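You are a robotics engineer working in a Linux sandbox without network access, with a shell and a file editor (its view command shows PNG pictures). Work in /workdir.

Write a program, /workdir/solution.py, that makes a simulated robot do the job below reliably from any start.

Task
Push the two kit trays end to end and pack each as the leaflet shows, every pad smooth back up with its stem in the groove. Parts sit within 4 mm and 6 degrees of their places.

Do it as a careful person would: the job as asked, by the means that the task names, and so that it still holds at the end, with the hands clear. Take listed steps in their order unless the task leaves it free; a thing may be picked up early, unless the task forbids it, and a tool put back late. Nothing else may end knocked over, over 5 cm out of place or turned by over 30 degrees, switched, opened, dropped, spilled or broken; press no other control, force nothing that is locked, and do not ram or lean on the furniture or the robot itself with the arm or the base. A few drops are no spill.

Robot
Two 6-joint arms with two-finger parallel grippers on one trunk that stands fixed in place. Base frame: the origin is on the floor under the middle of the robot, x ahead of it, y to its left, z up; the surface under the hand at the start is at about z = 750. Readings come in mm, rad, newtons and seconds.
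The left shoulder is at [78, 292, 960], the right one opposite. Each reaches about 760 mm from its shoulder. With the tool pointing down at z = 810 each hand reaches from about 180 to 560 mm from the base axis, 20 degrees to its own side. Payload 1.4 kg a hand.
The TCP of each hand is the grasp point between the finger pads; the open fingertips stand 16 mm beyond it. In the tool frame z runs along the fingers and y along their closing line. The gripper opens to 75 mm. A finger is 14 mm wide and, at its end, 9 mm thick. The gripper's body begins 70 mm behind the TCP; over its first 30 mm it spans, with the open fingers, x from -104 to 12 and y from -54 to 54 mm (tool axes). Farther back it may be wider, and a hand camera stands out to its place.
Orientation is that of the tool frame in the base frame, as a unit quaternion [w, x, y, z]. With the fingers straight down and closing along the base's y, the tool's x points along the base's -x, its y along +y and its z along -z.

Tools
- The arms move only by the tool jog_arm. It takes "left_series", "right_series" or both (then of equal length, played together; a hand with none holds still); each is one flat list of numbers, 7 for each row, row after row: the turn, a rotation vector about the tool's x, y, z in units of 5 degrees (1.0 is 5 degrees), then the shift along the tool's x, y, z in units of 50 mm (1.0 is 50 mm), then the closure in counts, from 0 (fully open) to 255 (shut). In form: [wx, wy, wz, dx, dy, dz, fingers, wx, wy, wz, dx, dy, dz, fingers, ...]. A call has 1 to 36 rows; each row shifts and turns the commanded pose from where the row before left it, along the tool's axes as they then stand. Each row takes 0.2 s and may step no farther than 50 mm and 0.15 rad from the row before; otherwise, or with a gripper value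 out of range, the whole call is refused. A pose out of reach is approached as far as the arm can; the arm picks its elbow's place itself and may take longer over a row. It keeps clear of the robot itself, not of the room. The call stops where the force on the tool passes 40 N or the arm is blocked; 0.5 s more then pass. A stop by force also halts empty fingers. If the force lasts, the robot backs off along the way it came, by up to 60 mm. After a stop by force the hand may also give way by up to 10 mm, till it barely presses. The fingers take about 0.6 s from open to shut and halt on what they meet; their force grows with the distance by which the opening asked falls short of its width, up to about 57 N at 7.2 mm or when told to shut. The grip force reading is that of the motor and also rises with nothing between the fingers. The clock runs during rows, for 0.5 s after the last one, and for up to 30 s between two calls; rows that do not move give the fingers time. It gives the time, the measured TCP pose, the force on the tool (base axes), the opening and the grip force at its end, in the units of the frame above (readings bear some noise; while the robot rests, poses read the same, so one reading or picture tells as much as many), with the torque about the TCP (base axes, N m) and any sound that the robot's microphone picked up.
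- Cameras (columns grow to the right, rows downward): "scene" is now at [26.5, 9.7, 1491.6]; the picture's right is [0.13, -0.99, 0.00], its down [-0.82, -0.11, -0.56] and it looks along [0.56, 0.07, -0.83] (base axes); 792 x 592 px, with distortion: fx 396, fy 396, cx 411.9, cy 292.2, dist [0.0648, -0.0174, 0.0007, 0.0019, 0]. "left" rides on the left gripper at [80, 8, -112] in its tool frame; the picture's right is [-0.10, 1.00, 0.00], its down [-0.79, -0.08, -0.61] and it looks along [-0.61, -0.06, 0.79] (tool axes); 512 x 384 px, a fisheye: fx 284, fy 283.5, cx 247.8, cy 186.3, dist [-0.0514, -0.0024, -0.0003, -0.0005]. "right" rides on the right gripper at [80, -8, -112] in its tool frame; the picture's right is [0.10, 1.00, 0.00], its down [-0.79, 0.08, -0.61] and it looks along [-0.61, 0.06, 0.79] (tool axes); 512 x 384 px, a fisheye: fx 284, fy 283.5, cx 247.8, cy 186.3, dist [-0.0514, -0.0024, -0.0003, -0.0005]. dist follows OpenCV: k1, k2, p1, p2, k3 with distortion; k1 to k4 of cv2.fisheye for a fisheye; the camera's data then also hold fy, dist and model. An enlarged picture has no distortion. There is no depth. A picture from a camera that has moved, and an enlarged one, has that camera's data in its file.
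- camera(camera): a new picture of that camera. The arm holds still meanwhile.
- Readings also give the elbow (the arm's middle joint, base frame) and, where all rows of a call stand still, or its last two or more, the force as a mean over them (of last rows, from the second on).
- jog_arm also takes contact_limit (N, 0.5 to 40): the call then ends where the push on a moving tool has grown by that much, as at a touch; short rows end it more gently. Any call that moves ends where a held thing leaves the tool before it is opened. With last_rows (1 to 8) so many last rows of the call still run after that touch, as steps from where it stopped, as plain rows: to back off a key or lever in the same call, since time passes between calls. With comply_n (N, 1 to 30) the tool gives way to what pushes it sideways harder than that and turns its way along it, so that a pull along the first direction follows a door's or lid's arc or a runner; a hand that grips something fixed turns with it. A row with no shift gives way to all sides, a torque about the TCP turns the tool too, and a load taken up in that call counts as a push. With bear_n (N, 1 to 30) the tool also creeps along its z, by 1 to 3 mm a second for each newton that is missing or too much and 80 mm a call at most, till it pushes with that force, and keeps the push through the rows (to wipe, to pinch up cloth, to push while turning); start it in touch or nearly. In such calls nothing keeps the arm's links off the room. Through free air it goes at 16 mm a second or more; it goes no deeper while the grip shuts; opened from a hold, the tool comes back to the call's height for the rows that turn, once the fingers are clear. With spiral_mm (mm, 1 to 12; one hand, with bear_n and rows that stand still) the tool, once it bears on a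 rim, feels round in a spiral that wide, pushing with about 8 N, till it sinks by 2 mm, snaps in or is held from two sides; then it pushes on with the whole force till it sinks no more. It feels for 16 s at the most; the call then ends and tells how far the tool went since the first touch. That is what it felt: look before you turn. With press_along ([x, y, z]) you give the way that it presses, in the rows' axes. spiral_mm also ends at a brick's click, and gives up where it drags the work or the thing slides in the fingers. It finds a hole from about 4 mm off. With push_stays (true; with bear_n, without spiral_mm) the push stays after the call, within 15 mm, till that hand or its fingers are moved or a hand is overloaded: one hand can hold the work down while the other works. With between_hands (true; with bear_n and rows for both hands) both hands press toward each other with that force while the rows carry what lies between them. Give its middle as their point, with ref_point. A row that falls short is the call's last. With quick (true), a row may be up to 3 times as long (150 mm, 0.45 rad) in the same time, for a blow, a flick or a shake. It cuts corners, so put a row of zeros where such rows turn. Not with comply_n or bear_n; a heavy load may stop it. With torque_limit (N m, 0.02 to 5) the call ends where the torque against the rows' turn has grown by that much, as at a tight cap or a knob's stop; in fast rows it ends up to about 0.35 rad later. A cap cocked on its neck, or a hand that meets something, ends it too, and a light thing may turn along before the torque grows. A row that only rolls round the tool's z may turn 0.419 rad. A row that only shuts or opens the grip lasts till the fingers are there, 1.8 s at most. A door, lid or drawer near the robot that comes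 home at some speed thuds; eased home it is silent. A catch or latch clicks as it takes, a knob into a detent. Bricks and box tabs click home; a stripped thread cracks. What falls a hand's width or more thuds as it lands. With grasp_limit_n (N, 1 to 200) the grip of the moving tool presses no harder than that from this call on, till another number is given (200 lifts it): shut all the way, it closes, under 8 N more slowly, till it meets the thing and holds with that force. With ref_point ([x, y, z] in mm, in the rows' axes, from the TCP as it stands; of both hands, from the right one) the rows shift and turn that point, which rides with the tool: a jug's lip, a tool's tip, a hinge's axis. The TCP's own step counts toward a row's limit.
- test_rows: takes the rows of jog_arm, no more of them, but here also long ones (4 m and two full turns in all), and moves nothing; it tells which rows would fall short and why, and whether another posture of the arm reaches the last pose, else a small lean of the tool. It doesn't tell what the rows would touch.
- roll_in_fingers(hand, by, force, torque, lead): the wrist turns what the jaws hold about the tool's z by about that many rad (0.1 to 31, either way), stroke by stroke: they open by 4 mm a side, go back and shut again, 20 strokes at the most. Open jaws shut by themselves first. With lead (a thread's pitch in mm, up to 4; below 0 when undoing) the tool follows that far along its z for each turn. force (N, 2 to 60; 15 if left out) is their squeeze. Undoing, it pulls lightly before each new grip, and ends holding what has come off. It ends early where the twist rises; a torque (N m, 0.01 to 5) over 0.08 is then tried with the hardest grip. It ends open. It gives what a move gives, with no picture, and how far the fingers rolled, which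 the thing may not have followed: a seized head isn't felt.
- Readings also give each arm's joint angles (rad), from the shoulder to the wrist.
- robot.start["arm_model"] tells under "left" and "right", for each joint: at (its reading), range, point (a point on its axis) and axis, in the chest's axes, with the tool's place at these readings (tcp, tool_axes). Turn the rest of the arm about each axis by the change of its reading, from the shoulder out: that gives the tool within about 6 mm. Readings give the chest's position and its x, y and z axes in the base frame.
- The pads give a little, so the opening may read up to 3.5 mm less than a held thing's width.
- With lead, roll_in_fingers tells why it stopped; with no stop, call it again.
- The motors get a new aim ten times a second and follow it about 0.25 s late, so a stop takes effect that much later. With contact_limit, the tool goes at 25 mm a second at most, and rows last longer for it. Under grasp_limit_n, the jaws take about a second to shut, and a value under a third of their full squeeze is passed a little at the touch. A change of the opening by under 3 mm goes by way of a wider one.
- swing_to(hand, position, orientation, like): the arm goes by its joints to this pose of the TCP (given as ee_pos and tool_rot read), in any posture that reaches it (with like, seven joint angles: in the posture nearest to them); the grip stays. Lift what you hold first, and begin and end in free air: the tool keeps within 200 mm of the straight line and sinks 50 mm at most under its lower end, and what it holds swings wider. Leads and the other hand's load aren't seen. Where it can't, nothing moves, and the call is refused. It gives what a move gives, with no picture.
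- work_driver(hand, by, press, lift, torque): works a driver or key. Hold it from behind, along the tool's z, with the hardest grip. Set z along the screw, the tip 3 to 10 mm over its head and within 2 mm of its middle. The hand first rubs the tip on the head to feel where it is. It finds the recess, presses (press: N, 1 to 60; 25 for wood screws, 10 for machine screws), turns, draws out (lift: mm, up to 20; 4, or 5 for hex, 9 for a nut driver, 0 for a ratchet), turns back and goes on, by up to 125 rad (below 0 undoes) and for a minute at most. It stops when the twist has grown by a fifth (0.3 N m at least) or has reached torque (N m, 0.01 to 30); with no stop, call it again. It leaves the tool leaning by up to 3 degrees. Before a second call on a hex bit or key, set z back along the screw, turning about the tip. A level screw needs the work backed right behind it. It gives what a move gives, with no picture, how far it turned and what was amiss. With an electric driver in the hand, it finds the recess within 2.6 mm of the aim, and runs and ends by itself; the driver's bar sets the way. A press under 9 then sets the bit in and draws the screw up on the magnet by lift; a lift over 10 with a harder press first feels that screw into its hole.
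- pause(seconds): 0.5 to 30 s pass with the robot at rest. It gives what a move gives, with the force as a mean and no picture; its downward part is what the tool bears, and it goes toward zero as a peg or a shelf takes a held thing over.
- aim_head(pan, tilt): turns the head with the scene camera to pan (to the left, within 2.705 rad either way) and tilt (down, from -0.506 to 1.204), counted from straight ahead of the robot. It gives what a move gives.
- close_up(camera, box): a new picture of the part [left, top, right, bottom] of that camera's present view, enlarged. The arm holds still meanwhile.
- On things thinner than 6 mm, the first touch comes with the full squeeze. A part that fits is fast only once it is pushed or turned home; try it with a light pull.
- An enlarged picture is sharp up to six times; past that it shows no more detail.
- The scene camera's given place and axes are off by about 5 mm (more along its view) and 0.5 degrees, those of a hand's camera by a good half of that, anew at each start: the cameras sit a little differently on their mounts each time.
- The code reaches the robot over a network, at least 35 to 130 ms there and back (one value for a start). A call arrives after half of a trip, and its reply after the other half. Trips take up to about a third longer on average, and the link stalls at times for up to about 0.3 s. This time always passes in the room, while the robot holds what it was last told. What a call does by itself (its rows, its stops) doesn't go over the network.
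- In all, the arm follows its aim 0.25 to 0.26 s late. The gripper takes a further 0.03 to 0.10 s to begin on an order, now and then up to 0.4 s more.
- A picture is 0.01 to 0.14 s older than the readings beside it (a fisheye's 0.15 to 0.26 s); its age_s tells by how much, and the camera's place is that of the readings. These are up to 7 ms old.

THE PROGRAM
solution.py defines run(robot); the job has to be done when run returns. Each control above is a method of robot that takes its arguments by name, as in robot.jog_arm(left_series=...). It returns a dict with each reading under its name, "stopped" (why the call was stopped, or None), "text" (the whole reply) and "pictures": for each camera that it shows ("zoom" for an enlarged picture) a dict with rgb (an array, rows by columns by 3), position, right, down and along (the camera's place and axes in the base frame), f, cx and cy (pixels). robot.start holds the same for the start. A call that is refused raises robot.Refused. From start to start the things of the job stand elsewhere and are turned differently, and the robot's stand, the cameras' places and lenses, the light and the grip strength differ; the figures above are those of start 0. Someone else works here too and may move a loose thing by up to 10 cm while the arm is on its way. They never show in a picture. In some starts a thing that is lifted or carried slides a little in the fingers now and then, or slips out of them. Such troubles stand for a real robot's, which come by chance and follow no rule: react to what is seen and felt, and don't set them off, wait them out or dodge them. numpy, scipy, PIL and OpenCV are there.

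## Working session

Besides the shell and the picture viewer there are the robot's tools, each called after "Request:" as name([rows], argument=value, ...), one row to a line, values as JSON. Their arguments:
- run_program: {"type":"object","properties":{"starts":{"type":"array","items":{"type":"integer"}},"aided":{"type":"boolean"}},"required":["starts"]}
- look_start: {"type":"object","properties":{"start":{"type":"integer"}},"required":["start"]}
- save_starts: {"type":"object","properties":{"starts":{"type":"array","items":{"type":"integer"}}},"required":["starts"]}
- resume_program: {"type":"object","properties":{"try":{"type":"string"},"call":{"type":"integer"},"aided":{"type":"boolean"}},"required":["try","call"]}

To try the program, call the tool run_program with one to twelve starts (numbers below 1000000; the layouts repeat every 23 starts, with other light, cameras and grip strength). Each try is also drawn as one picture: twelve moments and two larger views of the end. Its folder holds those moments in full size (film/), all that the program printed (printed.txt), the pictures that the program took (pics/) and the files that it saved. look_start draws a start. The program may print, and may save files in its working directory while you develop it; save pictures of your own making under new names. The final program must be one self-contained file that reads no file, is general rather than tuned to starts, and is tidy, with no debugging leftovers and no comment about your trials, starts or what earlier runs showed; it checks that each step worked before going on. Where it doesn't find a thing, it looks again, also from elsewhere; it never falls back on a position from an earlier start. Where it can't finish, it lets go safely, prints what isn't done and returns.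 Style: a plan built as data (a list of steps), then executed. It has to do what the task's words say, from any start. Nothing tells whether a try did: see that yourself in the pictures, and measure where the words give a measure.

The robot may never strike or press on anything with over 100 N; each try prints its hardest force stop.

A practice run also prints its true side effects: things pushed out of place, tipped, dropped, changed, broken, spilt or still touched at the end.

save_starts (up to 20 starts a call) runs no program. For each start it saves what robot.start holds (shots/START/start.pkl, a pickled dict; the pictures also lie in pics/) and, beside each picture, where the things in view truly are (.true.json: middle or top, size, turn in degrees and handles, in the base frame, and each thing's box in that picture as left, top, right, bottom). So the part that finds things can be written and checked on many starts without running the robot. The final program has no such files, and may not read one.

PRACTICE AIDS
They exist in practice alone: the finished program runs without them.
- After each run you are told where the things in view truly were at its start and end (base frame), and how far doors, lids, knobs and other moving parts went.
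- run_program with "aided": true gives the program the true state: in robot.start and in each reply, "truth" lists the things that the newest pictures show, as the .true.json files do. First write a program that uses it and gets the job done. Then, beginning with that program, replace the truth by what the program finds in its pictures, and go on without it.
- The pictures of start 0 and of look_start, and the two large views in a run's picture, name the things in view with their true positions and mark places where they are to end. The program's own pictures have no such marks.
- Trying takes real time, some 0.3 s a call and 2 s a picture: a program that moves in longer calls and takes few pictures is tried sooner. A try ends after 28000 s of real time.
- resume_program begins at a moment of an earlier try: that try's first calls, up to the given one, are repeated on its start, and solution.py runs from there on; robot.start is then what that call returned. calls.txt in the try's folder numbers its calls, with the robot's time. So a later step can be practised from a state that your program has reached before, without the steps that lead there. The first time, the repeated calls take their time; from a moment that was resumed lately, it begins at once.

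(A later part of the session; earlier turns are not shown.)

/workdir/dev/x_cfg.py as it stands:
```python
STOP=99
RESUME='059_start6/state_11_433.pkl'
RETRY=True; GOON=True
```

```bash
cd /workdir; cat src/30_vision.py
```

```text
# ---------------------------------------------------------------- pictures

class View:
    """A picture with its lens; arm is the arm that carried the camera, if any."""

    def __init__(self, picture, arm=None):
        self.rgb = picture["rgb"]
        self.size = np.array(self.rgb.shape[1::-1])
        self.model, self.dist = picture.get("model"), picture.get("dist")
        self.focal = np.array([picture["f"], picture.get("fy", picture["f"])])
        self.centre = np.array([picture["cx"], picture["cy"]])
        self.given = frame_of([picture[key] for key in ("right", "down", "along")], picture["position"])
        self.arm, self.tones, self.slopes = arm, {}, {}

    def pixels(self, points):
        """Where points in the camera's frame appear."""
        radius = np.hypot(points[..., :1], points[..., 1:2]) + 1e-9
        if self.model == "fisheye":
            angle = np.arctan2(radius, points[..., 2:])
            bent = np.minimum(angle, 1.5) ** 2
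            plane = points[..., :2] / radius * angle * np.polyval([*self.dist[::-1], 1], bent)
        else:
            plane = points[..., :2] / np.maximum(points[..., 2:], 1)
        if self.model == "radial":
            k1, k2, p1, p2, k3 = self.dist
            x, y = plane[..., :1], plane[..., 1:]
            r2 = np.minimum(x * x + y * y, 3)
            plane = plane * (1 + k1 * r2 + k2 * r2 ** 2 + k3 * r2 ** 3) + np.concatenate(
                [2 * p1 * x * y + p2 * (r2 + 2 * x * x), p1 * (r2 + 2 * y * y) + 2 * p2 * x * y], -1)
        return plane * self.focal + self.centre

    def shows(self, pixels, border=4):
        inside = ((pixels > border) & (pixels < self.size - 1 - border)).all(-1)
        if self.model == "fisheye":
            inside &= np.linalg.norm(pixels - self.centre, axis=-1) < 0.93 * self.focal[0]
        return inside

    def tone(self, name):
        """A grey picture in which things of that colour stand out bright."""
        if name not in self.tones:
            red, green, blue = cv2.split(cv2.GaussianBlur(self.rgb.astype(np.float32), (0, 0), 0.6))
            colour = np.maximum(np.maximum(green - red, red - blue), 0)
            self.tones[name] = {"dark": lambda: -(green + 1.5 * colour),
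                                "steel": lambda: -(green + 1.5 * colour - 5 * np.clip(blue - green, -8, 8) + 40),
                                "pulp": lambda: red + np.maximum(red - blue, 0),
                                "grey": lambda: green - np.minimum(1.5 * colour, green)}[name]()
        return self.tones[name]

    def slope(self, name, blur):
        """The tone's gradient, scaled so that any clear edge has about length 1."""
        if (name, blur) not in self.slopes:
            tone = cv2.GaussianBlur(self.tone(name), (0, 0), blur)
            slope = np.dstack([cv2.Sobel(tone, -1, 1, 0), cv2.Sobel(tone, -1, 0, 1)]) * blur / 8
            floor = 0.04 * (np.abs(tone) + 30)
            self.slopes[name, blur] = slope / (np.linalg.norm(slope, axis=2) + floor)[..., None]
        return self.slopes[name, blur]


def sample(image, pixels):
    pixels = pixels.astype(np.float32)
    return cv2.remap(image, pixels[..., 0], pixels[..., 1], cv2.INTER_LINEAR, borderMode=cv2.BORDER_REPLICATE)


def crossing(planes, eye, rays, margin):
    """How far along each ray it enters a convex solid; infinite where it misses."""
    towards = rays @ planes[:, :3].T
    towards[np.abs(towards) < 1e-9] = 1e-9
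    depth = (margin - planes[:, :3] @ eye - planes[:, 3]) / towards
    enter = np.where(towards < 0, depth, 0).max(1)
    return np.where(enter < np.where(towards > 0, depth, np.inf).min(1), enter, np.inf)


def outline(shape, relative, step):
    """Points and tangents, in a shape's frame, of its outline as seen from a camera, and which lie on marks."""
    eye = inverse(relative)[:3, 3]
    points, tangents, marked = [], [], []
    for index, solid in enumerate(shape.solids[:shape.drawn]):
        seen = carry(relative, solid)
        axis = seen.mean(0) / np.linalg.norm(seen.mean(0))
        across = np.cross((0, 1, 0), axis)
        plane = seen @ np.array([across, np.cross(axis, across)]).T / np.maximum(seen @ axis, 1)[:, None]
        corners = solid[cv2.convexHull((plane * 1000).astype(np.float32), returnPoints=False)[:, 0]]
        sides = np.roll(corners, -1, 0) - corners
        ends = np.r_[0, np.cumsum(np.linalg.norm(sides, axis=1))]
        along = np.arange(step / 2, ends[-1], step)
        side = np.searchsorted(ends, along) - 1
        tangent = sides[side] / np.diff(ends)[side, None]
        point = corners[side] + tangent * (along - ends[side])[:, None]
        free, mark = np.ones(len(point), bool), index >= shape.plain
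        for other, planes in enumerate(shape.planes):
            if other != index:
                depth = crossing(planes, eye, point - eye, 0.4)
                free &= (1 - depth) * np.linalg.norm(eye) < 2 if mark else np.isinf(depth)
        points.append(point[free])
        tangents.append(-tangent[free] if mark else tangent[free])
        marked.append(np.full(free.sum(), mark))
    return np.vstack(points), np.vstack(tangents), np.concatenate(marked)


def edges(view, shape, relative, others, margin=2.0, border=4):
    """The unhidden outline: its points, pixels, outward normals and the pixels' Jacobians."""
    points, tangents, marked = outline(shape, relative, shape.step)
    seen = carry(relative, points)
    free = view.shows(view.pixels(seen), border) & (seen[:, 2] > 10)
    for other, place in others:
        back = inverse(place)
        rays = seen @ back[:3, :3].T
        depth = np.where(~marked & (other.tone == shape.tone != "pulp"), 1e9, 1)
        for planes in other.blockers:
            free &= crossing(planes, back[:3, 3], rays, margin if other.tone != "pulp" else 0) > depth
    points, tangents, seen = points[free], tangents[free], seen[free]
    pixels = view.pixels(seen)
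    slope = np.stack([view.pixels(seen + axis * 0.01) - pixels for axis in relative[:3, :3].T], 2) / 0.01
    along = np.einsum("nij,nj->ni", slope, tangents)
    normals = along[:, ::-1] * (1, -1) / (np.linalg.norm(along, axis=1, keepdims=True) + 1e-9)
    return points, pixels, normals, np.concatenate([slope, np.cross(points[:, None], slope)], 2)


def nearest_edge(tone, pixels, normals, reach):
    """Offset along each normal of the best fall in tone within reach, and its contrast."""
    offsets = np.arange(-reach - 1, reach + 1.01, 0.5)
    values = sample(tone, pixels[:, None] + offsets[None, :, None] * normals[:, None])
    fall, offsets = values[:, :-4] - values[:, 4:], offsets[2:-2]
    level = np.abs(values[:, :-4]) + np.abs(values[:, 4:]) + 40
    peak = (fall[:, 1:-1] >= fall[:, :-2]) & (fall[:, 1:-1] > fall[:, 2:])
    merit = np.where(peak, np.minimum(fall / level, 0.2)[:, 1:-1], 0) * np.exp(-(offsets[1:-1] / reach) ** 2)
    rows, best = np.arange(len(pixels)), merit.argmax(1) + 1
    before, top, after = (fall[rows, best + i] for i in (-1, 0, 1))
    fine = np.clip(0.5 * (before - after) / np.minimum(before - 2 * top + after, -1e-6), -1, 1)
    return offsets[best] + 0.5 * fine, np.where(merit.max(1) > 0, top / level[rows, best], 0)


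def scatter(view, shape, relative, spread, others):
    """The most likely offset of a shape's pose, by trying many within its spread."""
    _, pixels, normals, jacobian = edges(view, shape, relative, others)
    if len(pixels) < 12:
        return np.zeros(6)
    keep = np.linspace(0, len(pixels) - 1, min(len(pixels), 110)).astype(int)
    pixels, normals, jacobian = pixels[keep], normals[keep], jacobian[keep].reshape(-1, 6)
    root = np.linalg.cholesky(spread)
    moves = (jacobian @ root).astype(np.float32)
    width = math.sqrt((moves ** 2).sum() / len(keep))
    blur = max(1.0, min(4.0, round(width / 4)))
    random = np.random.default_rng(0)
    tried = random.standard_normal((int(np.clip(40 * (width / blur) ** 2, 600, 12000)), 6)) * 1.3
    _, gains, directions = np.linalg.svd(moves / math.sqrt(len(keep)), full_matrices=False)
    for blur in (blur, max(1.0, blur / 2), max(1.0, blur / 2), 1.0):
        where = pixels + (tried.astype(np.float32) @ moves.T).reshape(len(tried), -1, 2)
        match = -(sample(view.slope(shape.tone, blur), where) * normals).sum(2)
        score = (match * np.abs(match)).mean(1) - 0.004 * (tried ** 2).sum(1)
        best = tried[np.argsort(-score)[:25]]
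        jitter = random.standard_normal((25, 40, 6)) * np.minimum(0.5 * blur / (gains + 1e-9), 0.5)
        jitter[:, 0] = 0
        tried = (best[:, None] + jitter @ directions).reshape(-1, 6)
    return root @ best[0]


Fit = collections.namedtuple("Fit", "pose information pull share length")


def register(view, shape, relative, spread, others):
    """Fit a shape's outline to a picture.

    Returns the pose seen from the camera, the information that the edges hold on it, their
    pull away from it, the share of the outline that was found and the outline's length in mm.
    """
    spread = spread + np.diag(sigmas(0.4, 0.15) ** 2)
    offset = scatter(view, shape, relative, spread, others)
    prior, tone = np.linalg.inv(spread), view.tone(shape.tone)
    scale = view.focal[0] / np.linalg.norm(carry(relative, shape.middle))
    noise = math.hypot(0.3, shape.rough * scale)
    for reach in np.maximum((5, 4, 3, 3, 2.5), 3 * noise).round(0):
        points, pixels, normals, jacobian = edges(view, shape, relative @ from_six(offset), others)
        if len(points) < 12:
            return Fit(relative, None, None, 0, 0)
        gap, contrast = nearest_edge(tone, pixels, normals, reach)
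        rows, step = np.einsum("ni,nij->nj", normals, jacobian), np.zeros(6)
        for _ in range(4):
            miss = gap - rows @ step
            weight = np.clip(contrast / 0.06, 0, 1) ** 2 / (1 + (miss / max(noise, reach / 5)) ** 2) ** 2
            weight *= shape.step / 12 / noise ** 2
            information, pull = rows.T @ (rows * weight[:, None]), rows.T @ (weight * gap)
            step = np.linalg.solve(information + prior, pull - prior @ offset)
        offset = to_six(from_six(offset) @ from_six(step))
    found = (np.abs(gap - rows @ step) < max(2.2 * noise, 1.1)) & (contrast > 0.03)
    return Fit(relative @ from_six(offset), information, pull - information @ step, found.mean(),
               len(found) * shape.step)


def search(view, eye, shape, resting, region, headings, count):
    """The best few poses, with scores, of a shape that lies anywhere in a region (xs, ys).

    The picture is redrawn as if the camera looked straight down, so that a shift of the
    thing is a shift of its outline.
    """
    level, cell = carry(resting, shape.middle)[2], 0.7 * shape.step
    rim = np.linalg.norm(shape.points - shape.middle, axis=1).max() * 1.3 + 8
    xs, ys = (np.arange(high + rim, low - rim, -cell) for low, high in region)
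    ground = np.stack(np.broadcast_arrays(xs[:, None], ys, level), -1)
    pixels = view.pixels(carry(inverse(eye), ground))
    flat_view = View({"rgb": sample(view.rgb, pixels), "f": (eye[2, 3] - level) / cell,
                      "cx": (ys[0] - eye[1, 3]) / cell, "cy": (xs[0] - eye[0, 3]) / cell, "position": eye[:3, 3],
                      "right": (0, -1, 0), "down": (-1, 0, 0), "along": (0, 0, -1)})
    slope = flat_view.slope(shape.tone, 1.0) * view.shows(pixels)[..., None].astype(np.float32)
    border, middle = int(rim / cell), np.array([len(ys) // 2, len(xs) // 2])
    rows, columns = len(xs) - 2 * border, len(ys) - 2 * border
    scores = np.zeros((len(headings), rows, columns), np.float32)
    for score, turn in zip(scores, headings):
        frame = flat(xs[middle[1]], ys[middle[0]], 0, turn) @ resting
        _, where, normals, _ = edges(flat_view, shape, inverse(flat_view.given) @ frame, [], border=-1e4)
        keep = np.linspace(0, len(where) - 1, 70).astype(int)
        for (u, v), normal in zip(np.clip(where[keep] - middle + border, 0, 2 * border).round().astype(int),
                                  normals[keep].astype(np.float32)):
            patch = slope[v:v + rows, u:u + columns]
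            match = np.maximum(patch[..., 0] * -normal[0] - patch[..., 1] * normal[1], 0)
            score += match * match / 70
    found, best, apart = [], scores.max(0), 0.35 * np.ptp(shape.points, axis=0)[:2] + 5
    places = ground[border:border + rows, border:border + columns]
    for _ in range(count):
        row, column = np.unravel_index(best.argmax(), best.shape)
        turn = headings[scores[:, row, column].argmax()]
        frame = flat(*places[row, column, :2], 0, turn)
        found.append((frame @ resting, best[row, column]))
        best[(np.abs(carry(inverse(frame), places)[..., :2]) < apart).all(-1)] = 0
    return found


# ---------------------------------------------------------------- what the robot believes

class Thing:
    """Something with a shape; its pose counts from the base, or from the hand that holds it."""

    def __init__(self, name, shape, kind=None):
        self.name, self.shape, self.kind = name, shape, kind
        self.frame, self.holder, self.origin, self.failed_picks = None, None, None, []


class World:
    """One Kalman filter over the errors of the cameras and arms and the poses of all things."""

    JOINT_ERROR = np.array([0.6, 1.0, 1.5, 3.0, 3.0, 3.0]) * DEG
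    JOINT_SAG = np.array([0.01, 0.1, 0.1, 0.6, 0.6, 0.3]) * DEG
    PLAY = sigmas(0.9, 0.25)

    def __init__(self):
        self.mean, self.cov, self.blocks = np.zeros(0), np.zeros((0, 0)), {}
        self.things, self.arms = [], []
        self.forget("scene", sigmas((3.5, 3.5, 6), 0.5))

    def add_arm(self, arm):
        self.arms.append(arm)
        for part, spread in (("joints", self.JOINT_ERROR), ("sag", self.JOINT_SAG), ("stand", sigmas(1.5, 0.1)),
                             ("play", self.PLAY), ("mount", sigmas(2.0, 0.25))):
            self.forget((arm, part), spread)
        self.put(arm.fingers, self.hand(arm), sigmas(0.1, 0.05), arm)

    def forget(self, key, spread):
        """Start six numbers of the state afresh."""
        if key not in self.blocks:
            self.blocks[key] = np.arange(6) + len(self.mean)
            self.mean, self.cov = np.pad(self.mean, (0, 6)), np.pad(self.cov, (0, 6))
        block = self.blocks[key]
        self.mean[block], self.cov[block], self.cov[:, block] = 0, 0, 0
        self.cov[block, block] = spread ** 2

    def loosen(self, key, spread, pivot=None):
        """Allow for an unknown move, along and about the axes of a pivot."""
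        root = np.diag(spread)
        if pivot is not None:
            turn = pivot[:3, :3]
            root = np.block([[turn, np.cross(pivot[:3, 3], turn.T).T], [np.zeros((3, 3)), turn]]) @ root
        self.cov[np.ix_(self.blocks[key], self.blocks[key])] += root @ root.T

    def fade(self, arm, travel):
        """An arm's play changes as it moves."""
        block, kept = self.blocks[arm, "play"], math.exp(-travel / 200)
        self.mean[block] *= kept
        self.cov[block] *= kept
        self.cov[:, block] *= kept
        self.loosen((arm, "play"), self.PLAY * math.sqrt(1 - kept ** 2))

    def put(self, thing, frame, spread, holder=None):
        """Take a thing to be at a pose in the base frame; a held thing's spread counts at the TCP."""
        if thing not in self.things:
            self.things.append(thing)
        thing.frame, thing.holder = inverse(self.hand(holder)) @ frame if holder else frame, holder
        self.forget(thing, 0 * spread)
        self.loosen(thing, spread, inverse(thing.frame) if holder else None)

    def shift(self, thing, frame, spread):
        """Take a loose thing to have moved to about this pose."""
        thing.frame = frame @ inverse(from_six(self.value(thing)))
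        self.loosen(thing, spread)

    def drop(self, thing):
        if thing in self.things:
            self.things.remove(thing)
        thing.frame, thing.holder = None, None

    def value(self, key):
        return self.mean[self.blocks[key]]

    def warp(self, arm, angles):
        """What turns a hand's reading into its true pose, at these joint readings."""
        bent = angles + self.value((arm, "joints")) + self.value((arm, "sag")) * arm.chain.weight(angles, arm.load)
        stand, play = self.value((arm, "stand")), self.value((arm, "play"))
        tool = arm.chain.forward(bent)
        tool = moved(tool, stand[:3] + np.cross(stand[3:], tool[:3, 3] - arm.chain.points[0]), stand[3:])
        return moved(tool, play[:3], play[3:]) @ inverse(arm.chain.forward(angles))

    def hand(self, arm):
        return self.warp(arm, arm.angles) @ arm.reading

    def eye(self, view):
        if view.arm:
            return self.hand(view.arm) @ view.arm.mount @ from_six(self.value((view.arm, "mount")))
        return view.given @ from_six(self.value("scene"))

    def place(self, thing):
        own = thing.frame @ from_six(self.value(thing))
        return self.hand(thing.holder) @ own if thing.holder else own

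    def relative(self, view, thing):
        if view.arm and thing.holder is view.arm:
            mount = view.arm.mount @ from_six(self.value((view.arm, "mount")))
            return inverse(mount) @ thing.frame @ from_six(self.value(thing))
        return inverse(self.eye(view)) @ self.place(thing)

    def sensitivity(self, view, thing, about_pose):
        """A thing's pose in a view, counted from about_pose, and its Jacobian by the state."""
        keys = [thing, (view.arm, "mount") if view.arm else "scene"]
        for arm in {view.arm} ^ {thing.holder}:
            keys += [(arm, part) for part in ("joints", "sag", "stand", "play")] if arm else []
        back = inverse(about_pose)
        here = to_six(back @ self.relative(view, thing))
        jacobian = np.zeros((6, len(self.mean)))
        for index in np.concatenate([self.blocks[key] for key in keys]):
            self.mean[index] += 1e-3
            jacobian[:, index] = (to_six(back @ self.relative(view, thing)) - here) / 1e-3
            self.mean[index] -= 1e-3
        return here, jacobian

    def match(self, view, thing, slack=0.0):
        """Fit a thing in a picture, near where it is believed to be."""
        expected = self.relative(view, thing)
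        jacobian = self.sensitivity(view, thing, expected)[1]
        spread = jacobian @ self.cov @ jacobian.T + np.diag(sigmas(slack, slack / 2) ** 2)
        return register(view, thing.shape, expected, spread, self.around(view, thing))

    def around(self, view, thing):
        """All that may hide a thing in a view, as shapes with their poses."""
        others = [(other.shape, self.relative(view, other)) for other in self.things if other is not thing]
        back = inverse(self.eye(view))
        return others + [(shape, back @ frame) for arm in self.arms if arm is not view.arm for shape, frame in arm.limbs()]

    def observe(self, view, thing):
        """Find a thing in a picture and learn from it: True, False if it isn't there, None if it is hidden."""
        fit = self.match(view, thing)
        if fit.length < thing.shape.length * (0.6 if fit.share > 0.9 else 1):
            return None
        if fit.share < thing.shape.share + 0.15:
            fit = max(fit, self.match(view, thing, 2.0), key=lambda each: each.share)
        if fit.share < thing.shape.share:
            return False
        self.learn(view, thing, fit)
        return True

    def learn(self, view, thing, fit):
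        soften = np.linalg.inv(np.eye(6) + fit.information @ np.diag(sigmas(0.15, 0.08) ** 2))
        information, pull, before = soften @ fit.information, soften @ fit.pull, self.mean.copy()
        for _ in range(3):
            here, jacobian = self.sensitivity(view, thing, fit.pose)
            shared = self.cov @ jacobian.T
            gain = shared @ np.linalg.inv(np.eye(6) + information @ jacobian @ shared)
            self.mean = before + gain @ (pull - information @ (here + jacobian @ (before - self.mean)))
        self.cov -= gain @ information @ shared.T
        self.cov = (self.cov + self.cov.T) / 2
```

```bash
cd /workdir; cat src/20_shapes.py; cat dev/debug.py; cat dev/go.sh dev/build.py
```

```text
# ---------------------------------------------------------------- shapes
# Each shape is a set of convex solids. A tray's frame lies under its middle, x away from the
# groove's side and y towards the cable's end; a part's axes are those of its tray when packed.

def block(xs, ys, zs):
    return np.array([(x, y, z) for x in xs for y in ys for z in zs], float)


def slab(half_x, half_y, radius, levels, centre=(0, 0)):
    """An upright solid with rounded corners; levels are (height, inset) pairs."""
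    angles = np.arange(32) * math.pi / 16 + math.pi / 32
    ring = np.c_[np.cos(angles), np.sin(angles)]
    core = np.sign(ring) * (half_x - radius, half_y - radius) + centre
    return np.vstack([np.c_[core + ring * (radius - inset), np.full(32, z)] for z, inset in levels])


def peg(centre, radius, low, high):
    return slab(radius, radius, radius, [(low, 0), (high, 0)], centre)


def axle(levels):
    """A round solid along y; levels are (y, radius) pairs."""
    angles = np.arange(48) * math.pi / 24
    return np.vstack([np.c_[r * np.cos(angles), np.full(48, y), r * np.sin(angles)] for y, r in levels])


def prism(profile, ys):
    return np.array([(x, y, z) for x, z in profile for y in ys], float)


def sheet(plan, zs):
    return np.array([(x, y, z) for x, y in plan for z in zs], float)


def planes_of(solid):
    return np.unique(ConvexHull(solid).equations.round(3), axis=0)


class Shape:
    """tone: its colour; step: the spacing of outline points; rough: how far (mm) the real outline
    strays; share and length: how much of the outline must be found; drawn: how many of the
    solids give an outline; marks: solids of the opposite tone; walls: what hides other things,
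    where not the solids themselves; telltale: points that have its tone only if it is the right
    way round."""

    def __init__(self, solids, tone, step=2.0, rough=0.15, share=0.5, length=60, drawn=None, marks=(), walls=None,
                 telltale=None):
        self.plain, solids = len(solids), [*solids, *marks]
        self.solids, self.tone, self.step, self.rough = solids, tone, step, rough
        self.share, self.length, self.drawn, self.telltale = share, length, drawn, telltale
        self.planes = [planes_of(solid) for solid in solids]
        self.blockers = [planes_of(solid) for solid in walls] if walls else self.planes
        self.points, self.bulk = np.vstack(solids), np.vstack(walls or solids)
        self.middle = (self.points.min(0) + self.points.max(0)) / 2


TRAY = Shape(
    [slab(73.5, 117.5, 10.5, [(97, 0), (100, 0), (101.5, 0.4), (102.6, 1.5), (103, 3)])], "pulp",
    step=4.0, rough=0.25, share=0.65, length=160,
    walls=[block((-73, 73), (107, 117), (97, 103)), block((-73, 73), (-117, -106), (97, 103)),
           block((-73, -63), (-117, 117), (97, 103)), block((64, 73), (-117, 117), (97, 103)),
           block((-66, 66), (106, 109), (30, 100)), block((-66, 66), (-108, -105), (0, 100)),
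           block((-66, -63), (-108, 108), (30, 100)), block((-66, -33), (-66, 28), (30, 100)),
           block((-66, -33), (70, 85), (30, 100)), block((12, 34), (-4, 28), (30, 96)),
           block((12, 34), (-80, -44), (30, 96)), block((12, 66), (-80, 28), (30, 69)),
           block((34, 66), (17, 30), (30, 100)), block((57, 66), (-80, -14), (30, 94)),
           block((34, 66), (28, 71), (30, 87)), block((12, 66), (69, 107), (30, 60))],
    telltale=np.vstack([block(np.r_[-58:-38:4], np.r_[-60:-38:4, -16:22:4], [100]),
                        block(np.r_[17:32:4], np.r_[-72:-48:4], [95])]))
POST = Shape([axle([(-99.5, 38.6), (-97.3, 43.8), (-94.5, 46), (-89, 43.8), (-86.9, 38.6)]),
              axle([(-90, 19.1), (97, 19.1), (99.5, 18)]),
              np.vstack([axle([(32.9, 40), (56.8, 40)]) + (-0.3, 0, 1.1), prism([(37, 43.1)], (32.9, 56.8))]),
              peg((54.1, 44.9), 10.9, 34.9, 42.9), block((33, 54.1), (34, 55.8), (34.9, 40.9))],
             "dark", step=3.0, rough=0.3)
LINK = Shape([block((-8.7, 8.7), (-37.5, 40), (0, 14.2)), peg((0, 44.3), 10.7, 0, 16), peg((0, -45.3), 9.3, 0, 14)],
             "steel", rough=0.3, share=0.7)
PAD = Shape([slab(50.9, 43, 11.5, [(0, 1.7), (1.7, 0), (6.4, 0), (7.9, 1.5)]), block((-63, -49), (-4.2, 4.2), (1, 7.4))],
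            "dark", step=3.0, share=0.65, telltale=block(np.r_[-61:-54:2], (-2, 0, 2), [7]))
CABLE = Shape(
    [sheet([(-41.5, -4.1), (-41.3, 5.7), (-27.7, 12.9), (-21.5, 13.7), (2, 6), (2, -2.4), (-20.4, -9.1), (-29.6, -9.3),
            (-37.7, -6.8)], (-1.5, 9)),
     sheet([(2, 6.8), (24.2, 13.2), (34.6, 11.5), (41.5, 8.5), (45.2, 3.7), (44.5, -2.6), (34.6, -8.1), (24.9, -9.1),
            (2, -3)], (-1.5, 8)),
     carry(flat(15, 0, 0, -8.4), block((-1.4, 20.5), (-7.2, 7.1), (7, 16.3))), block((-35.6, -20), (-1.5, 6.8), (7, 15.2))],
    "dark", rough=0.4, share=0.5, length=50,
    marks=[carry(flat(15, 0, 0, -8.4), block((20.5, 32), (-5.3, 4.8), (11.8, 16.1))),
           block((-41.9, -35.6), (-1, 5.7), (14, 15.3)),
           sheet([(0.1, 4.2), (2.6, 4.7), (3.5, -1.6), (2.7, -6), (-0.2, -6), (-1.4, 1.3)], (9.5, 11)),
           sheet([(3.7, -2), (-3.7, -12.4), (-5.2, -11.6), (0.6, 1.5)], (11.8, 13.2))])
CREST = [(-28.2, 1, 0), (-23, 1.5, -1.4), (-19.5, 0.8, -2.7), (-14.7, 2.1, -0.9), (-9.3, 2.8, -0.4), (-4.7, 1, -2.2),
         (-2.7, 1.6, -1.8), (0, 1.4, -1.4), (3.8, 1.1, -2.2), (10.3, 2.5, -1.4), (15.3, 1.1, -2.4),
         (19.6, 2.6, -1.7), (24.1, 1, -2), (28, 1.6, 0.8)]
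CREST_HEIGHT = 28.2
POUCH = Shape([sheet([(x, y) for x, *ys in pair for y in ys], (CREST_HEIGHT, CREST_HEIGHT + 0.2))
               for pair in zip(CREST, CREST[1:])],
              "grey", step=1.0, rough=0.3, share=0.5, length=40, walls=[block((-33, 33), (-2.5, 2.5), (0, 29))])
LIMB = Shape([peg((0, 0), 42, -30, 290)[::4]], "any")
CAMERA = Shape([block((10, 95), (-16, 16), (-125, -88))], "any")
FINGER = [(16, 6.2, -5.1, 0.4, 3.0), (12, 6.5, -9.3, 0.5, 3.5), (0, 7, -17, 0, 5.2), (-12, 7.3, -27, 0.5, 7.0),
          (-25, 7.5, -39.5, 1.4, 12.1), (-38, 7.5, -54, 2.9, 17.5), (-50, 7.5, -78, 4, 22.5), (-64, 8, -100, 4, 25)]


@functools.lru_cache(None)
def hand_shape(gap):
    """The gripper in the tool's frame; FINGER gives z, both edges' x, and the inner and outer y."""
    levels = [np.array([(front, inner, z), (front, outer, z), (back, inner, z), (back, 0.8 * outer, z)])
              + (0, gap / 2, 0) for z, front, back, inner, outer in FINGER]
    pieces = [np.vstack(pair) * (1, side, 1) for pair in zip(levels, levels[1:]) for side in (1, -1)]
    body = [block((-104, 10), (-50, 50), (-85, -64)), peg((-44, 0), 36, -250, -85)[::4]]
    walls = [np.vstack(pieces[first:last:2]) for first, last in ((0, 6), (1, 6), (6, 14), (7, 14))]
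    return Shape(pieces + body, "dark", share=0.7, length=150, drawn=10, walls=walls + body)


def hand_points(gap):
    """Points all over what the gripper and its camera can touch with, in the tool's frame."""
    def filled(*spans):
        return block(*(np.linspace(low, high, int(abs(high - low) / 9) + 2) for low, high in spans))

    fingers = [filled((back, 7), (side * gap / 2, side * (gap / 2 + thick)), zs) for side in (1, -1)
               for zs, back, thick in (((3, -8), -33, 8.5), ((-8, -16), -34, 14.5), ((-16, -32), -53, 16.5),
                                       ((-32, -50), -75, 22.5), ((-50, -70), -100, 27))]
    return np.vstack(fingers + [filled((-104, 12), (-54, 54), (-70, -75)), filled((68, 92), (-20, 20), (-100, -124)),
                                filled((12, 66), (-12, 12), (-100, -105))])
# ---- development only
import pickle, time, json
np.set_printoptions(precision=1, suppress=True, linewidth=200)
import builtins
_log=open('log.txt','w',buffering=1); _moves=open('moves.txt','w',buffering=1)
def print(*a,**k): builtins.print(*a,file=_log)
def say(*a): print(*a); builtins.print(*a)
_count=[0]; _shown=[]; _T0=time.time()
def six(f): return np.round(to_six(f)/sigmas(1,1),1).tolist()
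def _draw(view,items,fits):
    im=np.ascontiguousarray((255*(view.rgb/255.)**.6).astype('u1'))
    for shape,rel,others,color in fits:
        for p in edges(view,shape,rel,others)[1]: cv2.circle(im,tuple((p*16).astype(int)),12,color,-1,cv2.LINE_AA,4)
    return im
_obs=World.observe; _match=World.match; _learn=World.learn; _pic=Sight.picture
_last={}
def _picture(self,arm,points):
    v=_pic(self,arm,points)
    if v is not None: _count[0]+=1; v.n=_count[0]; v.fits=[]
    return v
def _m(self,view,thing,slack=0.0):
    f=_match(self,view,thing,slack); _last.setdefault('fits',[]).append(f); return f
def _save(view): cv2.imwrite(f'v{view.n:03d}.jpg',_draw(view,None,view.fits)[:,:,::-1],[cv2.IMWRITE_JPEG_QUALITY,88])
def _o(self,view,thing):
    _last['fits']=[]; before=self.relative(view,thing); others=self.around(view,thing)
    r=_obs(self,view,thing); f=max(_last['fits'],key=lambda f:f.share)
    print(f"  v{view.n} {view.arm.side[0] if view.arm else 's'} {thing.name}: {r} {'/'.join(f'{g.share:.2f}' for g in _last['fits'])} L{f.length:.0f} d={six(inverse(before)@(self.relative(view,thing) if r else f.pose))}")
    view.fits.append((thing.shape,self.relative(view,thing) if r else f.pose,others,(0,255,0) if r else (255,0,0))); _save(view)
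    return r
World.observe=_o; World.match=_m; Sight.picture=_picture
_admit=Sight.admit
def _a(self,thing,frame,arm=None):
    r=_admit(self,thing,frame,arm); print(f'  v{_count[0]} admit {thing.name} {r}',six(self.world.place(thing) if r else frame)); return r
Sight.admit=_a
_find=Sight.find
_NAME={'tray':'kit tray','post':'kit post','link':'kit link arm','pad':'kit charging pad','pouch':'kit screw pouch','cable':'kit cable bundle'}
def _true(kind,t):
    f=flat(*t['centre'],t['yaw']+(90 if kind in('tray','link','pad') else 0))@pose(-np.array(_MID.get(kind,(0,0,51)),float)); f[2,3]=KINDS[kind].height; return f
def _f(self,things,*a,**k):
    lost=_find(self,things,*a,**k); kind=things[0].kind
    if lost: say('VISION missed',len(lost),kind.name,'hand' if a else 'head')
    if _rb[0].truth:
        _rb[0].camera(camera='scene'); T=[_true(kind.name,t) for t in _rb[0].truth if t['name']==_NAME[kind.name]]
        for th in things:
            if th in lost or not T: continue
            f=self.world.place(th); g=min(T,key=lambda g:np.linalg.norm((g-f)[:3,3])); d=np.linalg.norm((g-f)[:3,3]); h=wrapped(heading(g)-heading(f))
            if d>35 or abs(h)>8: say(f'VISION wrong {th.name} {d:.0f} {h:.0f}')
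    if FIX and not _B[0].row and a:
        _rb[0].camera(camera='scene'); T=[_true(kind.name,t) for t in _rb[0].truth if t['name']==_NAME[kind.name]]
        for th in things:
            if th in lost: continue
            f=self.world.place(th); g=min(T,key=lambda g:np.linalg.norm((g-f)[:3,3])); d=np.linalg.norm((g-f)[:3,3]); h=wrapped(heading(g)-heading(f))
            if d>22 or abs(h)>8: say(f'VISION wrong {th.name} {d:.0f} {h:.0f}'); self.world.drop(th); lost.append(th)
        for th in lost[:]:
            for g in T:
                if all(o.shape is not th.shape or np.linalg.norm((self.world.place(o)-g)[:3,3])>22 for o in self.world.things):
                    self.world.put(th,g,sigmas((5,5,.5),(.5,.5,1))); r=self.look(None,th); say('VISION fixed',th.name,r); lost.remove(th); break
    return lost
Sight.find=_f
def calib(world):
    for k in world.blocks:
        if isinstance(k,tuple) and k[1] in('joints','mount','stand'): print('   ',k[0].side,k[1],world.value(k)/(DEG if k[1] in('joints','sag') else sigmas(1,1)))
    print('    scene',world.value('scene')/sigmas(1,1))
# ---- harness: call count, truth, saved states
class _Robot:
    def __init__(s,r): s.r=r; s.n=0; s.start=r.start; s.Refused=r.Refused; s.truth=[]; s.t=0
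    def __getattr__(s,k):
        f=getattr(s.r,k)
        def g(**kw):
            if s.n>1500: raise RuntimeError('too many calls')
            o=f(**kw); s.n+=1; s.t=o.get('time_s',s.t)
            if o.get('truth'): s.truth=o['truth']; _watch(s,k)
            if o.get('stopped'): print('  STOPPED',o['stopped'])
            for l in o.get('text','').splitlines():
                if any(w in l.lower() for w in('sound','heard','thud','click')): print('  SOUND',l[:200])
            if k=='jog_arm':
                side='left' if 'left_series' in kw else 'right'
                _moves.write(f"{s.n} t{s.t:.1f} {side[0]} rows {len(kw[side+'_series'])//7} q {np.round(o[side+'_joint angles'],2).tolist()} p {o[side+'_ee_pos']} gap {o[side+'_finger_gap']} F {o[side+'_force']} \n")
                for kk,v in o.items():
                    if kk not in _KNOWN and not kk.startswith(('left_','right_')) and 'joints allow' not in kk: print('  REPLY',s.n,kk,str(v)[:200])
            if k=='jog_arm': s.last=o
            return o
        return g
_seen={}; _KNOWN={'stopped','text','pictures','truth','time_s','chest position','chest axes','head pan, tilt'}
def _watch(r,k):
    if k not in('camera','close_up'): return
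    with open('truth.jsonl','a') as f: f.write(json.dumps([r.n,r.t,[(t['name'],t['centre'],t['yaw'],t['tilt'],t['foot_top_z']) for t in r.truth],[(a.gap,six(a.hand)) for a in _B[0].arms] if _B[0] else None])+'\n')
    for t in r.truth:
        old=_seen.setdefault(t['name'],[]); c=np.array(t['centre']); full=len(old)>=(2 if t['name'].startswith('kit') else 1)
        d=[np.linalg.norm(c-o) for o in old]
        if d and min(d)<6: old[int(np.argmin(d))]=c; continue
        if not full: old.append(c); continue
        same=[np.array(u['centre']) for u in r.truth if u['name']==t['name'] and u is not t]
        d=[x+(1e4 if any(np.linalg.norm(o-u)<6 for u in same) else 0) for x,o in zip(d,old)]; i=int(np.argmin(d))
        held=_B[0] and any(x.holder and x.kind and x.kind.name in t['name'] and np.linalg.norm(_B[0].place(x)[:3,3]-c)<60 for x in _B[0].world.things)
        if not held and not(t['name']=='kit tray' and _pushing[0]): print(f"  MOVED call {r.n} {t['name']} {old[i]} -> {c} yaw {t['yaw']} tilt {t['tilt']} z {t['foot_top_z']}")
        old[i]=c
_pushing=[0]
_G=globals(); _rb=[None]
def _names(): return {id(v):k for k,v in _G.items() if isinstance(v,(type,Shape))}
def _dump(bench,name):
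    names=_names()
    class P(pickle.Pickler):
        def persistent_id(s,o):
            if o is _rb[0]: return '@robot'
            return names.get(id(o)) if isinstance(o,(type,Shape)) and getattr(o,'__module__','')==Shape.__module__ else None
    for v in bench.sight.lenses.values(): v.rgb=v.rgb[:2,:2]; v.tones={}; v.slopes={}
    P(open(name,'wb')).dump(bench)
def _load(path):
    class U(pickle.Unpickler):
        def persistent_load(s,k): return _rb[0] if k=='@robot' else _G[k]
    b=U(open(path,'rb')).load()
    for a in b.arms:
        if not isinstance(a.load,tuple): a.load=NO_LOAD
        a.fingers.shape=hand_shape(round(a.gap))
        c=a.chain; c.twists=np.zeros((6,4,4)); c.twists[:,:3,:3]=np.cross(np.eye(3),c.axes[:,None]); c.twists[:,:3,3]=np.cross(c.points,c.axes)
    for k,ts in b.things.items():
        for t in ts: t.kind=KINDS[k]; t.__dict__.setdefault('failed_picks',[]); t.__dict__.setdefault('origin',None); t.shape=KINDS[k].shape
    return b
_perform=perform; _run=run; RESUME=None; STOP=99; RETRY=False; GOON=False; FIX=False; VERB=False; ZOOM=True
def perform(bench,step):
    i=PLAN.index(step) if step in PLAN else -1; r=_rb[0]
    _B[0]=bench
    if i==STOP: _dump(bench,f'state_{i}_{r.n}.pkl')
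    if i>=STOP: return True
    _dump(bench,f'state_{i}_{r.n}.pkl'); print(f'== {i} {step.what} call {r.n} t {r.t:.0f} real {time.time()-_T0:.0f}',*(['ROW',np.array(six(inverse(beside(bench,bench.trays[0]))@bench.place(bench.trays[0])))[[0,1,5]]] if i>2 else []))
    ok=_perform(bench,step) if RETRY else _once(bench,step)
    if not ok: say('FAILED',step.what)
    if not ok and GOON and i>2 and step.action is not pack: return True
    if not ok and GOON and i>2:
        ps=[p for p in bench.things[step.arguments[0]] if p not in bench.packed]
        for p in sorted(ps,key=lambda p:(not p.holder,p.frame is not None))[:1]:
            if p.holder: p.holder.bear(NO_LOAD); p.holder.open(75)
            bench.world.drop(p); bench.packed[p]=None
        return True
    return ok
def run(robot):
    import traceback
    try: _run2(robot)
    except Exception as e: print(traceback.format_exc()); say('CRASH',repr(e)[:100])
def _run2(robot):
    r=_rb[0]=_Robot(robot)
    if RESUME:
        _,i,n=RESUME.split('/')[-1][:-4].split('_'); r.n=int(n); b=_B[0]=_load('/workdir/runs/'+RESUME)
        for s in PLAN[int(i):]:
            if not perform(b,s): print('not done',s.what); break
        try: b.use(None)
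        except Trouble as e: print(e)
    else: _run(r)
    _report(r)
    say(f'== end call {r.n} t {r.t:.0f} real {time.time()-_T0:.0f}')
_B=[None]
_MID={'post':(7.5,0,1),'link':(0,0,8),'pad':(-11,0,4),'pouch':(0,0,15),'cable':(-.5,.8,7)}
def _tframe(k): return flat(*k['centre'][:2],750,k['yaw']+90)
def _cmp(bench,part,tray,tag='belief'):
    T=_rb[0].truth; c=carry(bench.place(part),_MID[part.kind.name]); tp=bench.place(tray)
    near=lambda name,p:min([t for t in T if name in t['name']],key=lambda t:np.linalg.norm(np.subtract(t['centre'],p)),default=None)
    t,k=near(part.kind.name+(' ' if part.kind.name in('link','cable') else ''),c),near('kit tray',tp[:3,3]+(0,0,50))
    if t and k: print(f'    {tag} {part.kind.name} true',carry(inverse(_tframe(k)),t['centre']),'belief err',carry(inverse(tp),c)-carry(inverse(_tframe(k)),t['centre']),'yaw',wrapped(t['yaw']-k['yaw']-90),'tilt',t['tilt'],'z',np.subtract(t['foot_top_z'],750))
def _report(r):
    if r.start.get('truth') is None and not r.truth: return
    r.camera(camera='scene'); T=r.truth; trays=[t for t in T if t['name']=='kit tray']; b=_B[0]
    for t in T:
        if t['name'].startswith('kit') and t not in trays and trays:
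            k=min(trays,key=lambda k:np.hypot(*np.subtract(k['centre'],t['centre'])[:2])); p=carry(inverse(_tframe(k)),t['centre'])
            if abs(p[0])<75 and abs(p[1])<120: print(' TRUE',t['name'][4:],'tray',k['centre'][1],p,'yaw',wrapped(t['yaw']-k['yaw']-90),'tilt',t['tilt'],'z',np.subtract(t['foot_top_z'],750))
    if ZOOM and b:
        for n,t in zip('RL',b.trays):
            if t.frame is not None: cv2.imwrite(f'end_{n}.jpg',_pic(b.sight,None,carry(b.place(t),TRAY.points)).rgb[:,:,::-1])
_lu=line_up
def line_up(bench,part,tray):
    try: return _lu(bench,part,tray)
    finally: _cmp(bench,part,tray)
_push=push
def push(bench,tray,goal,spot):
    print(f' push {tray.name} at {spot.point[:2]} way {spot.way[:2]} need {shortfall(spot,bench.place(tray),goal):.1f} from {six(bench.place(tray))}')
    _push(bench,tray,goal,spot); print(f'  -> left {shortfall(spot,bench.place(tray),goal):.1f} at {six(bench.place(tray))}')
_settle=Arm.work_to; _press=Arm.press
def _p(self,goal,**k):
    n=_rb[0].n; _press(self,goal,**k); print(f'  press {self.side[0]} x{_rb[0].n-n} {np.round(difference(self.hand,goal)/sigmas(1,1),1).tolist()} F {self.force}')
Arm.press=_p
def _s(self,goal,*a,**k):
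    n=_rb[0].n
    try: return _settle(self,goal,*a,**k)
    finally: print(f'  settle {self.side[0]} x{_rb[0].n-n} {np.round(difference(self.hand,goal)/sigmas(1,1),1).tolist()}'+(f' bias {self.friction.mean[:,0]*1e3} F {self.force}' if VERB else ''))
Arm.work_to=_s
_track=Bench.track
def _t(self,arm,thing):
    _pushing[0]=1
    try: _track(self,arm,thing)
    finally: _pushing[0]=0
    pass; print('    hand in thing',six(inverse(self.place(thing))@arm.hand@inverse(WEDGE)),'F',arm.force)
Bench.track=_t
def _once(bench,step):
    try: step.action(bench,*step.arguments); return True
    except Trouble as e:
        print('TROUBLE',e); return False
_pick=pick_up; _put=put_down; _open=Arm.open; _pack=pack
def pick_up(bench,part,grip):
    print(f' pick {part.name} {grip.arm.side} room {grip.room:.0f} at {six(bench.place(part))} grip {six(grip.pick@inverse(DOWN))}')
    _pick(bench,part,grip); a=grip.arm; print('  lifted gap',a.gap,'F',a.force,'lead',a.lead()*1e3,'bias',a.friction.mean[:,0]*1e3,'band',a.friction.mean[:,1]*1e3)
def put_down(bench,part,tray,packing):
    _cur[:]=bench,part,tray,packing.seat
    try: _put(bench,part,tray,packing)
    finally: _cur[:]=[]
_cur=[]
def _op(self,gap,**k):
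    if _cur: b,p,t,s=_cur
    h=self.hand; _open(self,gap,**k)
    if _cur and _rb[0].truth: _rb[0].camera(camera='scene'); _cmp(b,p,t,'after')
    pass; print(f'  open {gap:.0f}: gap {self.gap} force {_rb[0].last[self.side+"_grasp_force"]} hand moved',np.round(difference(self.hand,h)/sigmas(1,1),1).tolist())
Arm.open=_op
def pack(bench,kind,index):
    _pack(bench,kind,index)
    for p,t in bench.packed.items():
        if p.kind.name==kind and t is bench.trays[index]: print(' PACKED',p.name,'off',six(inverse(bench.place(t)@PACKING[kind].seat)@bench.place(p)),'tray',six(bench.place(t))); _cmp(bench,p,t,'packed')
PLAN[:]=[s._replace(action=pack) if s.action is _pack else s for s in PLAN]

_lg=let_go
def let_go(b,p,frame,spread):
    t=min(b.trays,key=lambda t:np.linalg.norm((b.place(t)-b.place(p))[:3,3]))
    print('  release at',six(inverse(frame)@b.place(p)),'F',p.holder.force)
    if _rb[0].truth: _rb[0].camera(camera='scene'); _cmp(b,p,t,'before')
    _lg(b,p,frame,spread)
_gp=gauge_pouch; _fp=fit_pouch; _SH=[]
def fit_pouch(views):
    o=_fp(views); _last['score']=o[2]; _last['views']=[(dict(v.__dict__,arm=None,tones={},slopes={}),t) for v,t in views]
    for v,t in views: v.fits.append((POUCH,t@o[1],[],(0,255,0))); _save(v)
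    return o
def _ptrue(b,tray):
    r=_rb[0]
    if not r.truth: return ''
    r.camera(camera='scene'); T=r.truth; tp=b.place(tray)
    k=min([t for t in T if t['name']=='kit tray'],key=lambda t:np.linalg.norm(np.subtract(t['centre'],tp[:3,3])))
    ps=[(carry(inverse(_tframe(k)),t['centre']),t) for t in T if 'pouch' in t['name']]
    ps=[p for p in ps if abs(p[0][1])<118 and abs(p[0][0])<80]
    if not ps: return 'hidden'
    c,t=ps[0]; e=t['foot_top_z'][1]-t['foot_top_z'][0]; p=math.degrees(math.asin(min(e/72.5,1))-math.atan2(30,66))
    return 'true %.0f,%.0f,%.0f p%.0f y%.0f l%d'%(*(c-(-27.3,-76.7,84.5)),p,wrapped(t['yaw']-k['yaw']-90),t['tilt']-90)
def gauge_pouch(b,arm,part,tray):
    try: p=_gp(b,arm,part,tray)
    except Trouble: print(' GAUGE fail %.2f'%_last.get('score',0),_ptrue(b,tray)); raise
    rel=inverse(b.place(tray))@b.place(part); s=six(rel)
    print(' GAUGE %s %.0f,%.0f,%.0f p%.1f y%.0f l%.0f'%(arm.side[0],*(carry(rel,(0,0,15))-(-27.3,-76.7,84.5)),p,s[5],s[3]),'s%.2f'%_last['score'],_ptrue(b,tray)); return p
#!/bin/bash
# usage: go.sh STOP [RUN/state_file] [extra python]
cd /workdir; { echo "STOP=$1"; [ -n "$2" ] && echo "RESUME='$2'"; echo "$3"; } > dev/x_cfg.py; python dev/build.py dev/debug.py dev/x_cfg.py
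import glob,sys
def text(upto=None):
    return "\n".join(open(f).read().rstrip("\n")+"\n" for f in sorted(glob.glob('/workdir/src/*.py')) if upto is None or f.split('/')[-1][:2]<=upto)
if __name__=='__main__':
    t=text()
    for extra in sys.argv[1:]: t+="\n\n"+open(extra).read()
    compile(t,'solution.py','exec'); open('/workdir/solution.py','w').write(t); print(len(t.splitlines()),'lines')
```

```bash
cd /workdir; grep -n -A6 '"cable": Packing' src_bak_1/70_parts.py; cat dev/sum.py; python dev/sum.py 059 | cut -c1-220; ls runs | tail -30
```

```text
40:    "cable": Packing(
41-        seat=pose((13, 88, 71)) @ about("y", 10.5),
42-        stops=[Stop(46), Stop(31)], touches=[Stop(27, y=-1.5)], slack=5, nudges=AROUND, rest=pose((14, -27.8, 104.5)),
43-        holds=holds((-3, 0.5, 3.5), (20, 25, 15, 30, 10, 35)), leans=[0, 4, 8], width=17, force=25, mass=0.02)}
44-Grip = collections.namedtuple("Grip", "room arm pick hold")
45-CARRYING = TABLE + 128
46-
import sys,glob,re,numpy as np,collections,math
G={'post':(-2,2.3,55),'link':(44.7,-40.5,82),'pad':(3.7,-27.8,99),'pouch':(-27.3,-76.7,84.5),'cable':(16,88,77)}
def fmt(k,l):
    c=np.subtract([float(x) for x in re.search(r'\[([^\]]*)\]',l).group(1).split()],G[k]); y=(float(re.search(r'yaw (\S+)',l).group(1))+45)%90-45
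    z=[float(x) for x in re.search(r'z \[([^\]]*)\]',l).group(1).split()]; e=z[1]-z[0]
    bad=np.linalg.norm(c)>3.5 or abs(y)>5 or {'post':e>99,'link':e>22,'pad':e>14,'pouch':not 39<e<49,'cable':not 27<e<39}[k]
    return (k[:3]+' %.0f,%.0f,%.0f y%.0f e%.0f'%(*c,y,e)).replace('-0,','0,').replace('-0 ','0 '),bad
full=len(sys.argv)>2
for f in sorted(glob.glob(f'/workdir/runs/{sys.argv[1]}*/log.txt'),key=lambda f:int(re.findall(r'start(\d+)',f)[0])):
    L=open(f).read().splitlines(); out=[]; n=0
    for l in L:
        w=l.split()
        if len(w)>2 and w[0]=='TRUE':
            k=next(k for k in G if k in w[1:3]); s,b=fmt(k,l); n+=1
            if b or full: out.append(s)
    calls=[(int(l.split()[1]),int(l.split(' call ')[1].split()[0])) for l in L if re.match(r'== \d',l)]
    long=[f'{a[0]}:{b[1]-a[1]}' for a,b in zip(calls,calls[1:]) if b[1]-a[1]>85]
    T=collections.Counter(); st=0
    for l in L:
        if re.match(r'== \d',l): st=l.split()[1]
        m=re.match(r'(?:pack|str|check|push the|turn|find)[^:]*: (.*)',l)
        if m: T[f'{st} '+re.sub(r'the (left|right) (arm|hand) ','',m.group(1))[:48]]+=1
    print(re.findall(r'start(\d+)',f)[0],f'n{n}','|'.join(out),'long',*long); 
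    if T: print('    ','; '.join(k+(f' x{v}' if v>1 else '') for k,v in T.items()))
3 n10 pos 2,-4,0 y0 e95|pou 1,-1,0 y0 e52|cab 1,-4,0 y4 e35|pou -20,0,-50 y-6 e66 long 2:98 15:214 16:110
     13 was stopped (stopped in row 4 (right hand): the ; 16 pouch 2 is not where it was; 16 can't reach there; 17 pouch 1 is not where it was x2
4 n10 pos 3,-2,0 y0 e95|pou -1,1,-2 y0 e63|cab -1,-6,5 y8 e45 long
     17 pouch 1 is not where it was x2
5 n10 pou 0,-1,0 y0 e66 long
     17 pouch 1 is not where it was x2
6 n10 pou -2,-1,-2 y0 e69|pos -2,1,1 y0 e104|pou 1,3,2 y-1 e44 long 2:119 11:239
     11 pouch 2 does not keep its slant x2; 12 was stopped (stopped in row 2 (right hand): the 
7 n0  long
     5 there is no grip that takes link 1 to its tray x5; 10 pouch 1 is not where it was
8 n10 pou -20,1,-50 y-5 e66|cab 1,-3,1 y4 e35 long
     14 cable 2 is not where it was; 17 pouch 1 is not where it was x2
10 n10 pos 2,-3,0 y0 e95|pou 1,3,-2 y-5 e64|cab 0,-5,0 y6 e35 long
     12 was stopped (stopped in row 2 (right hand): the ; 12 was stopped (stopped in row 1 (right hand): the ; 17 pouch 1 is not where it was x2
18 n10 pos 2,-3,0 y-1 e95 long 10:193 13:321
     3 was stopped (stopped in row 2 (left hand): the h; 10 pouch 1 does not go down into its place; 13 was stopped (stopped in row 11 (right hand): the
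047_start7
048_start0
048_start11
048_start18
048_start22
048_start3
048_start5
048_start6
048_start7
049_start6
050_start6
051_start6
052_start6
053_start6
054_start6
055_start6
056_start6
057_start6
058_start6
059_start10
059_start18
059_start3
059_start4
059_start5
059_start6
059_start7
059_start8
060_start5
061_start6
062_start6
```

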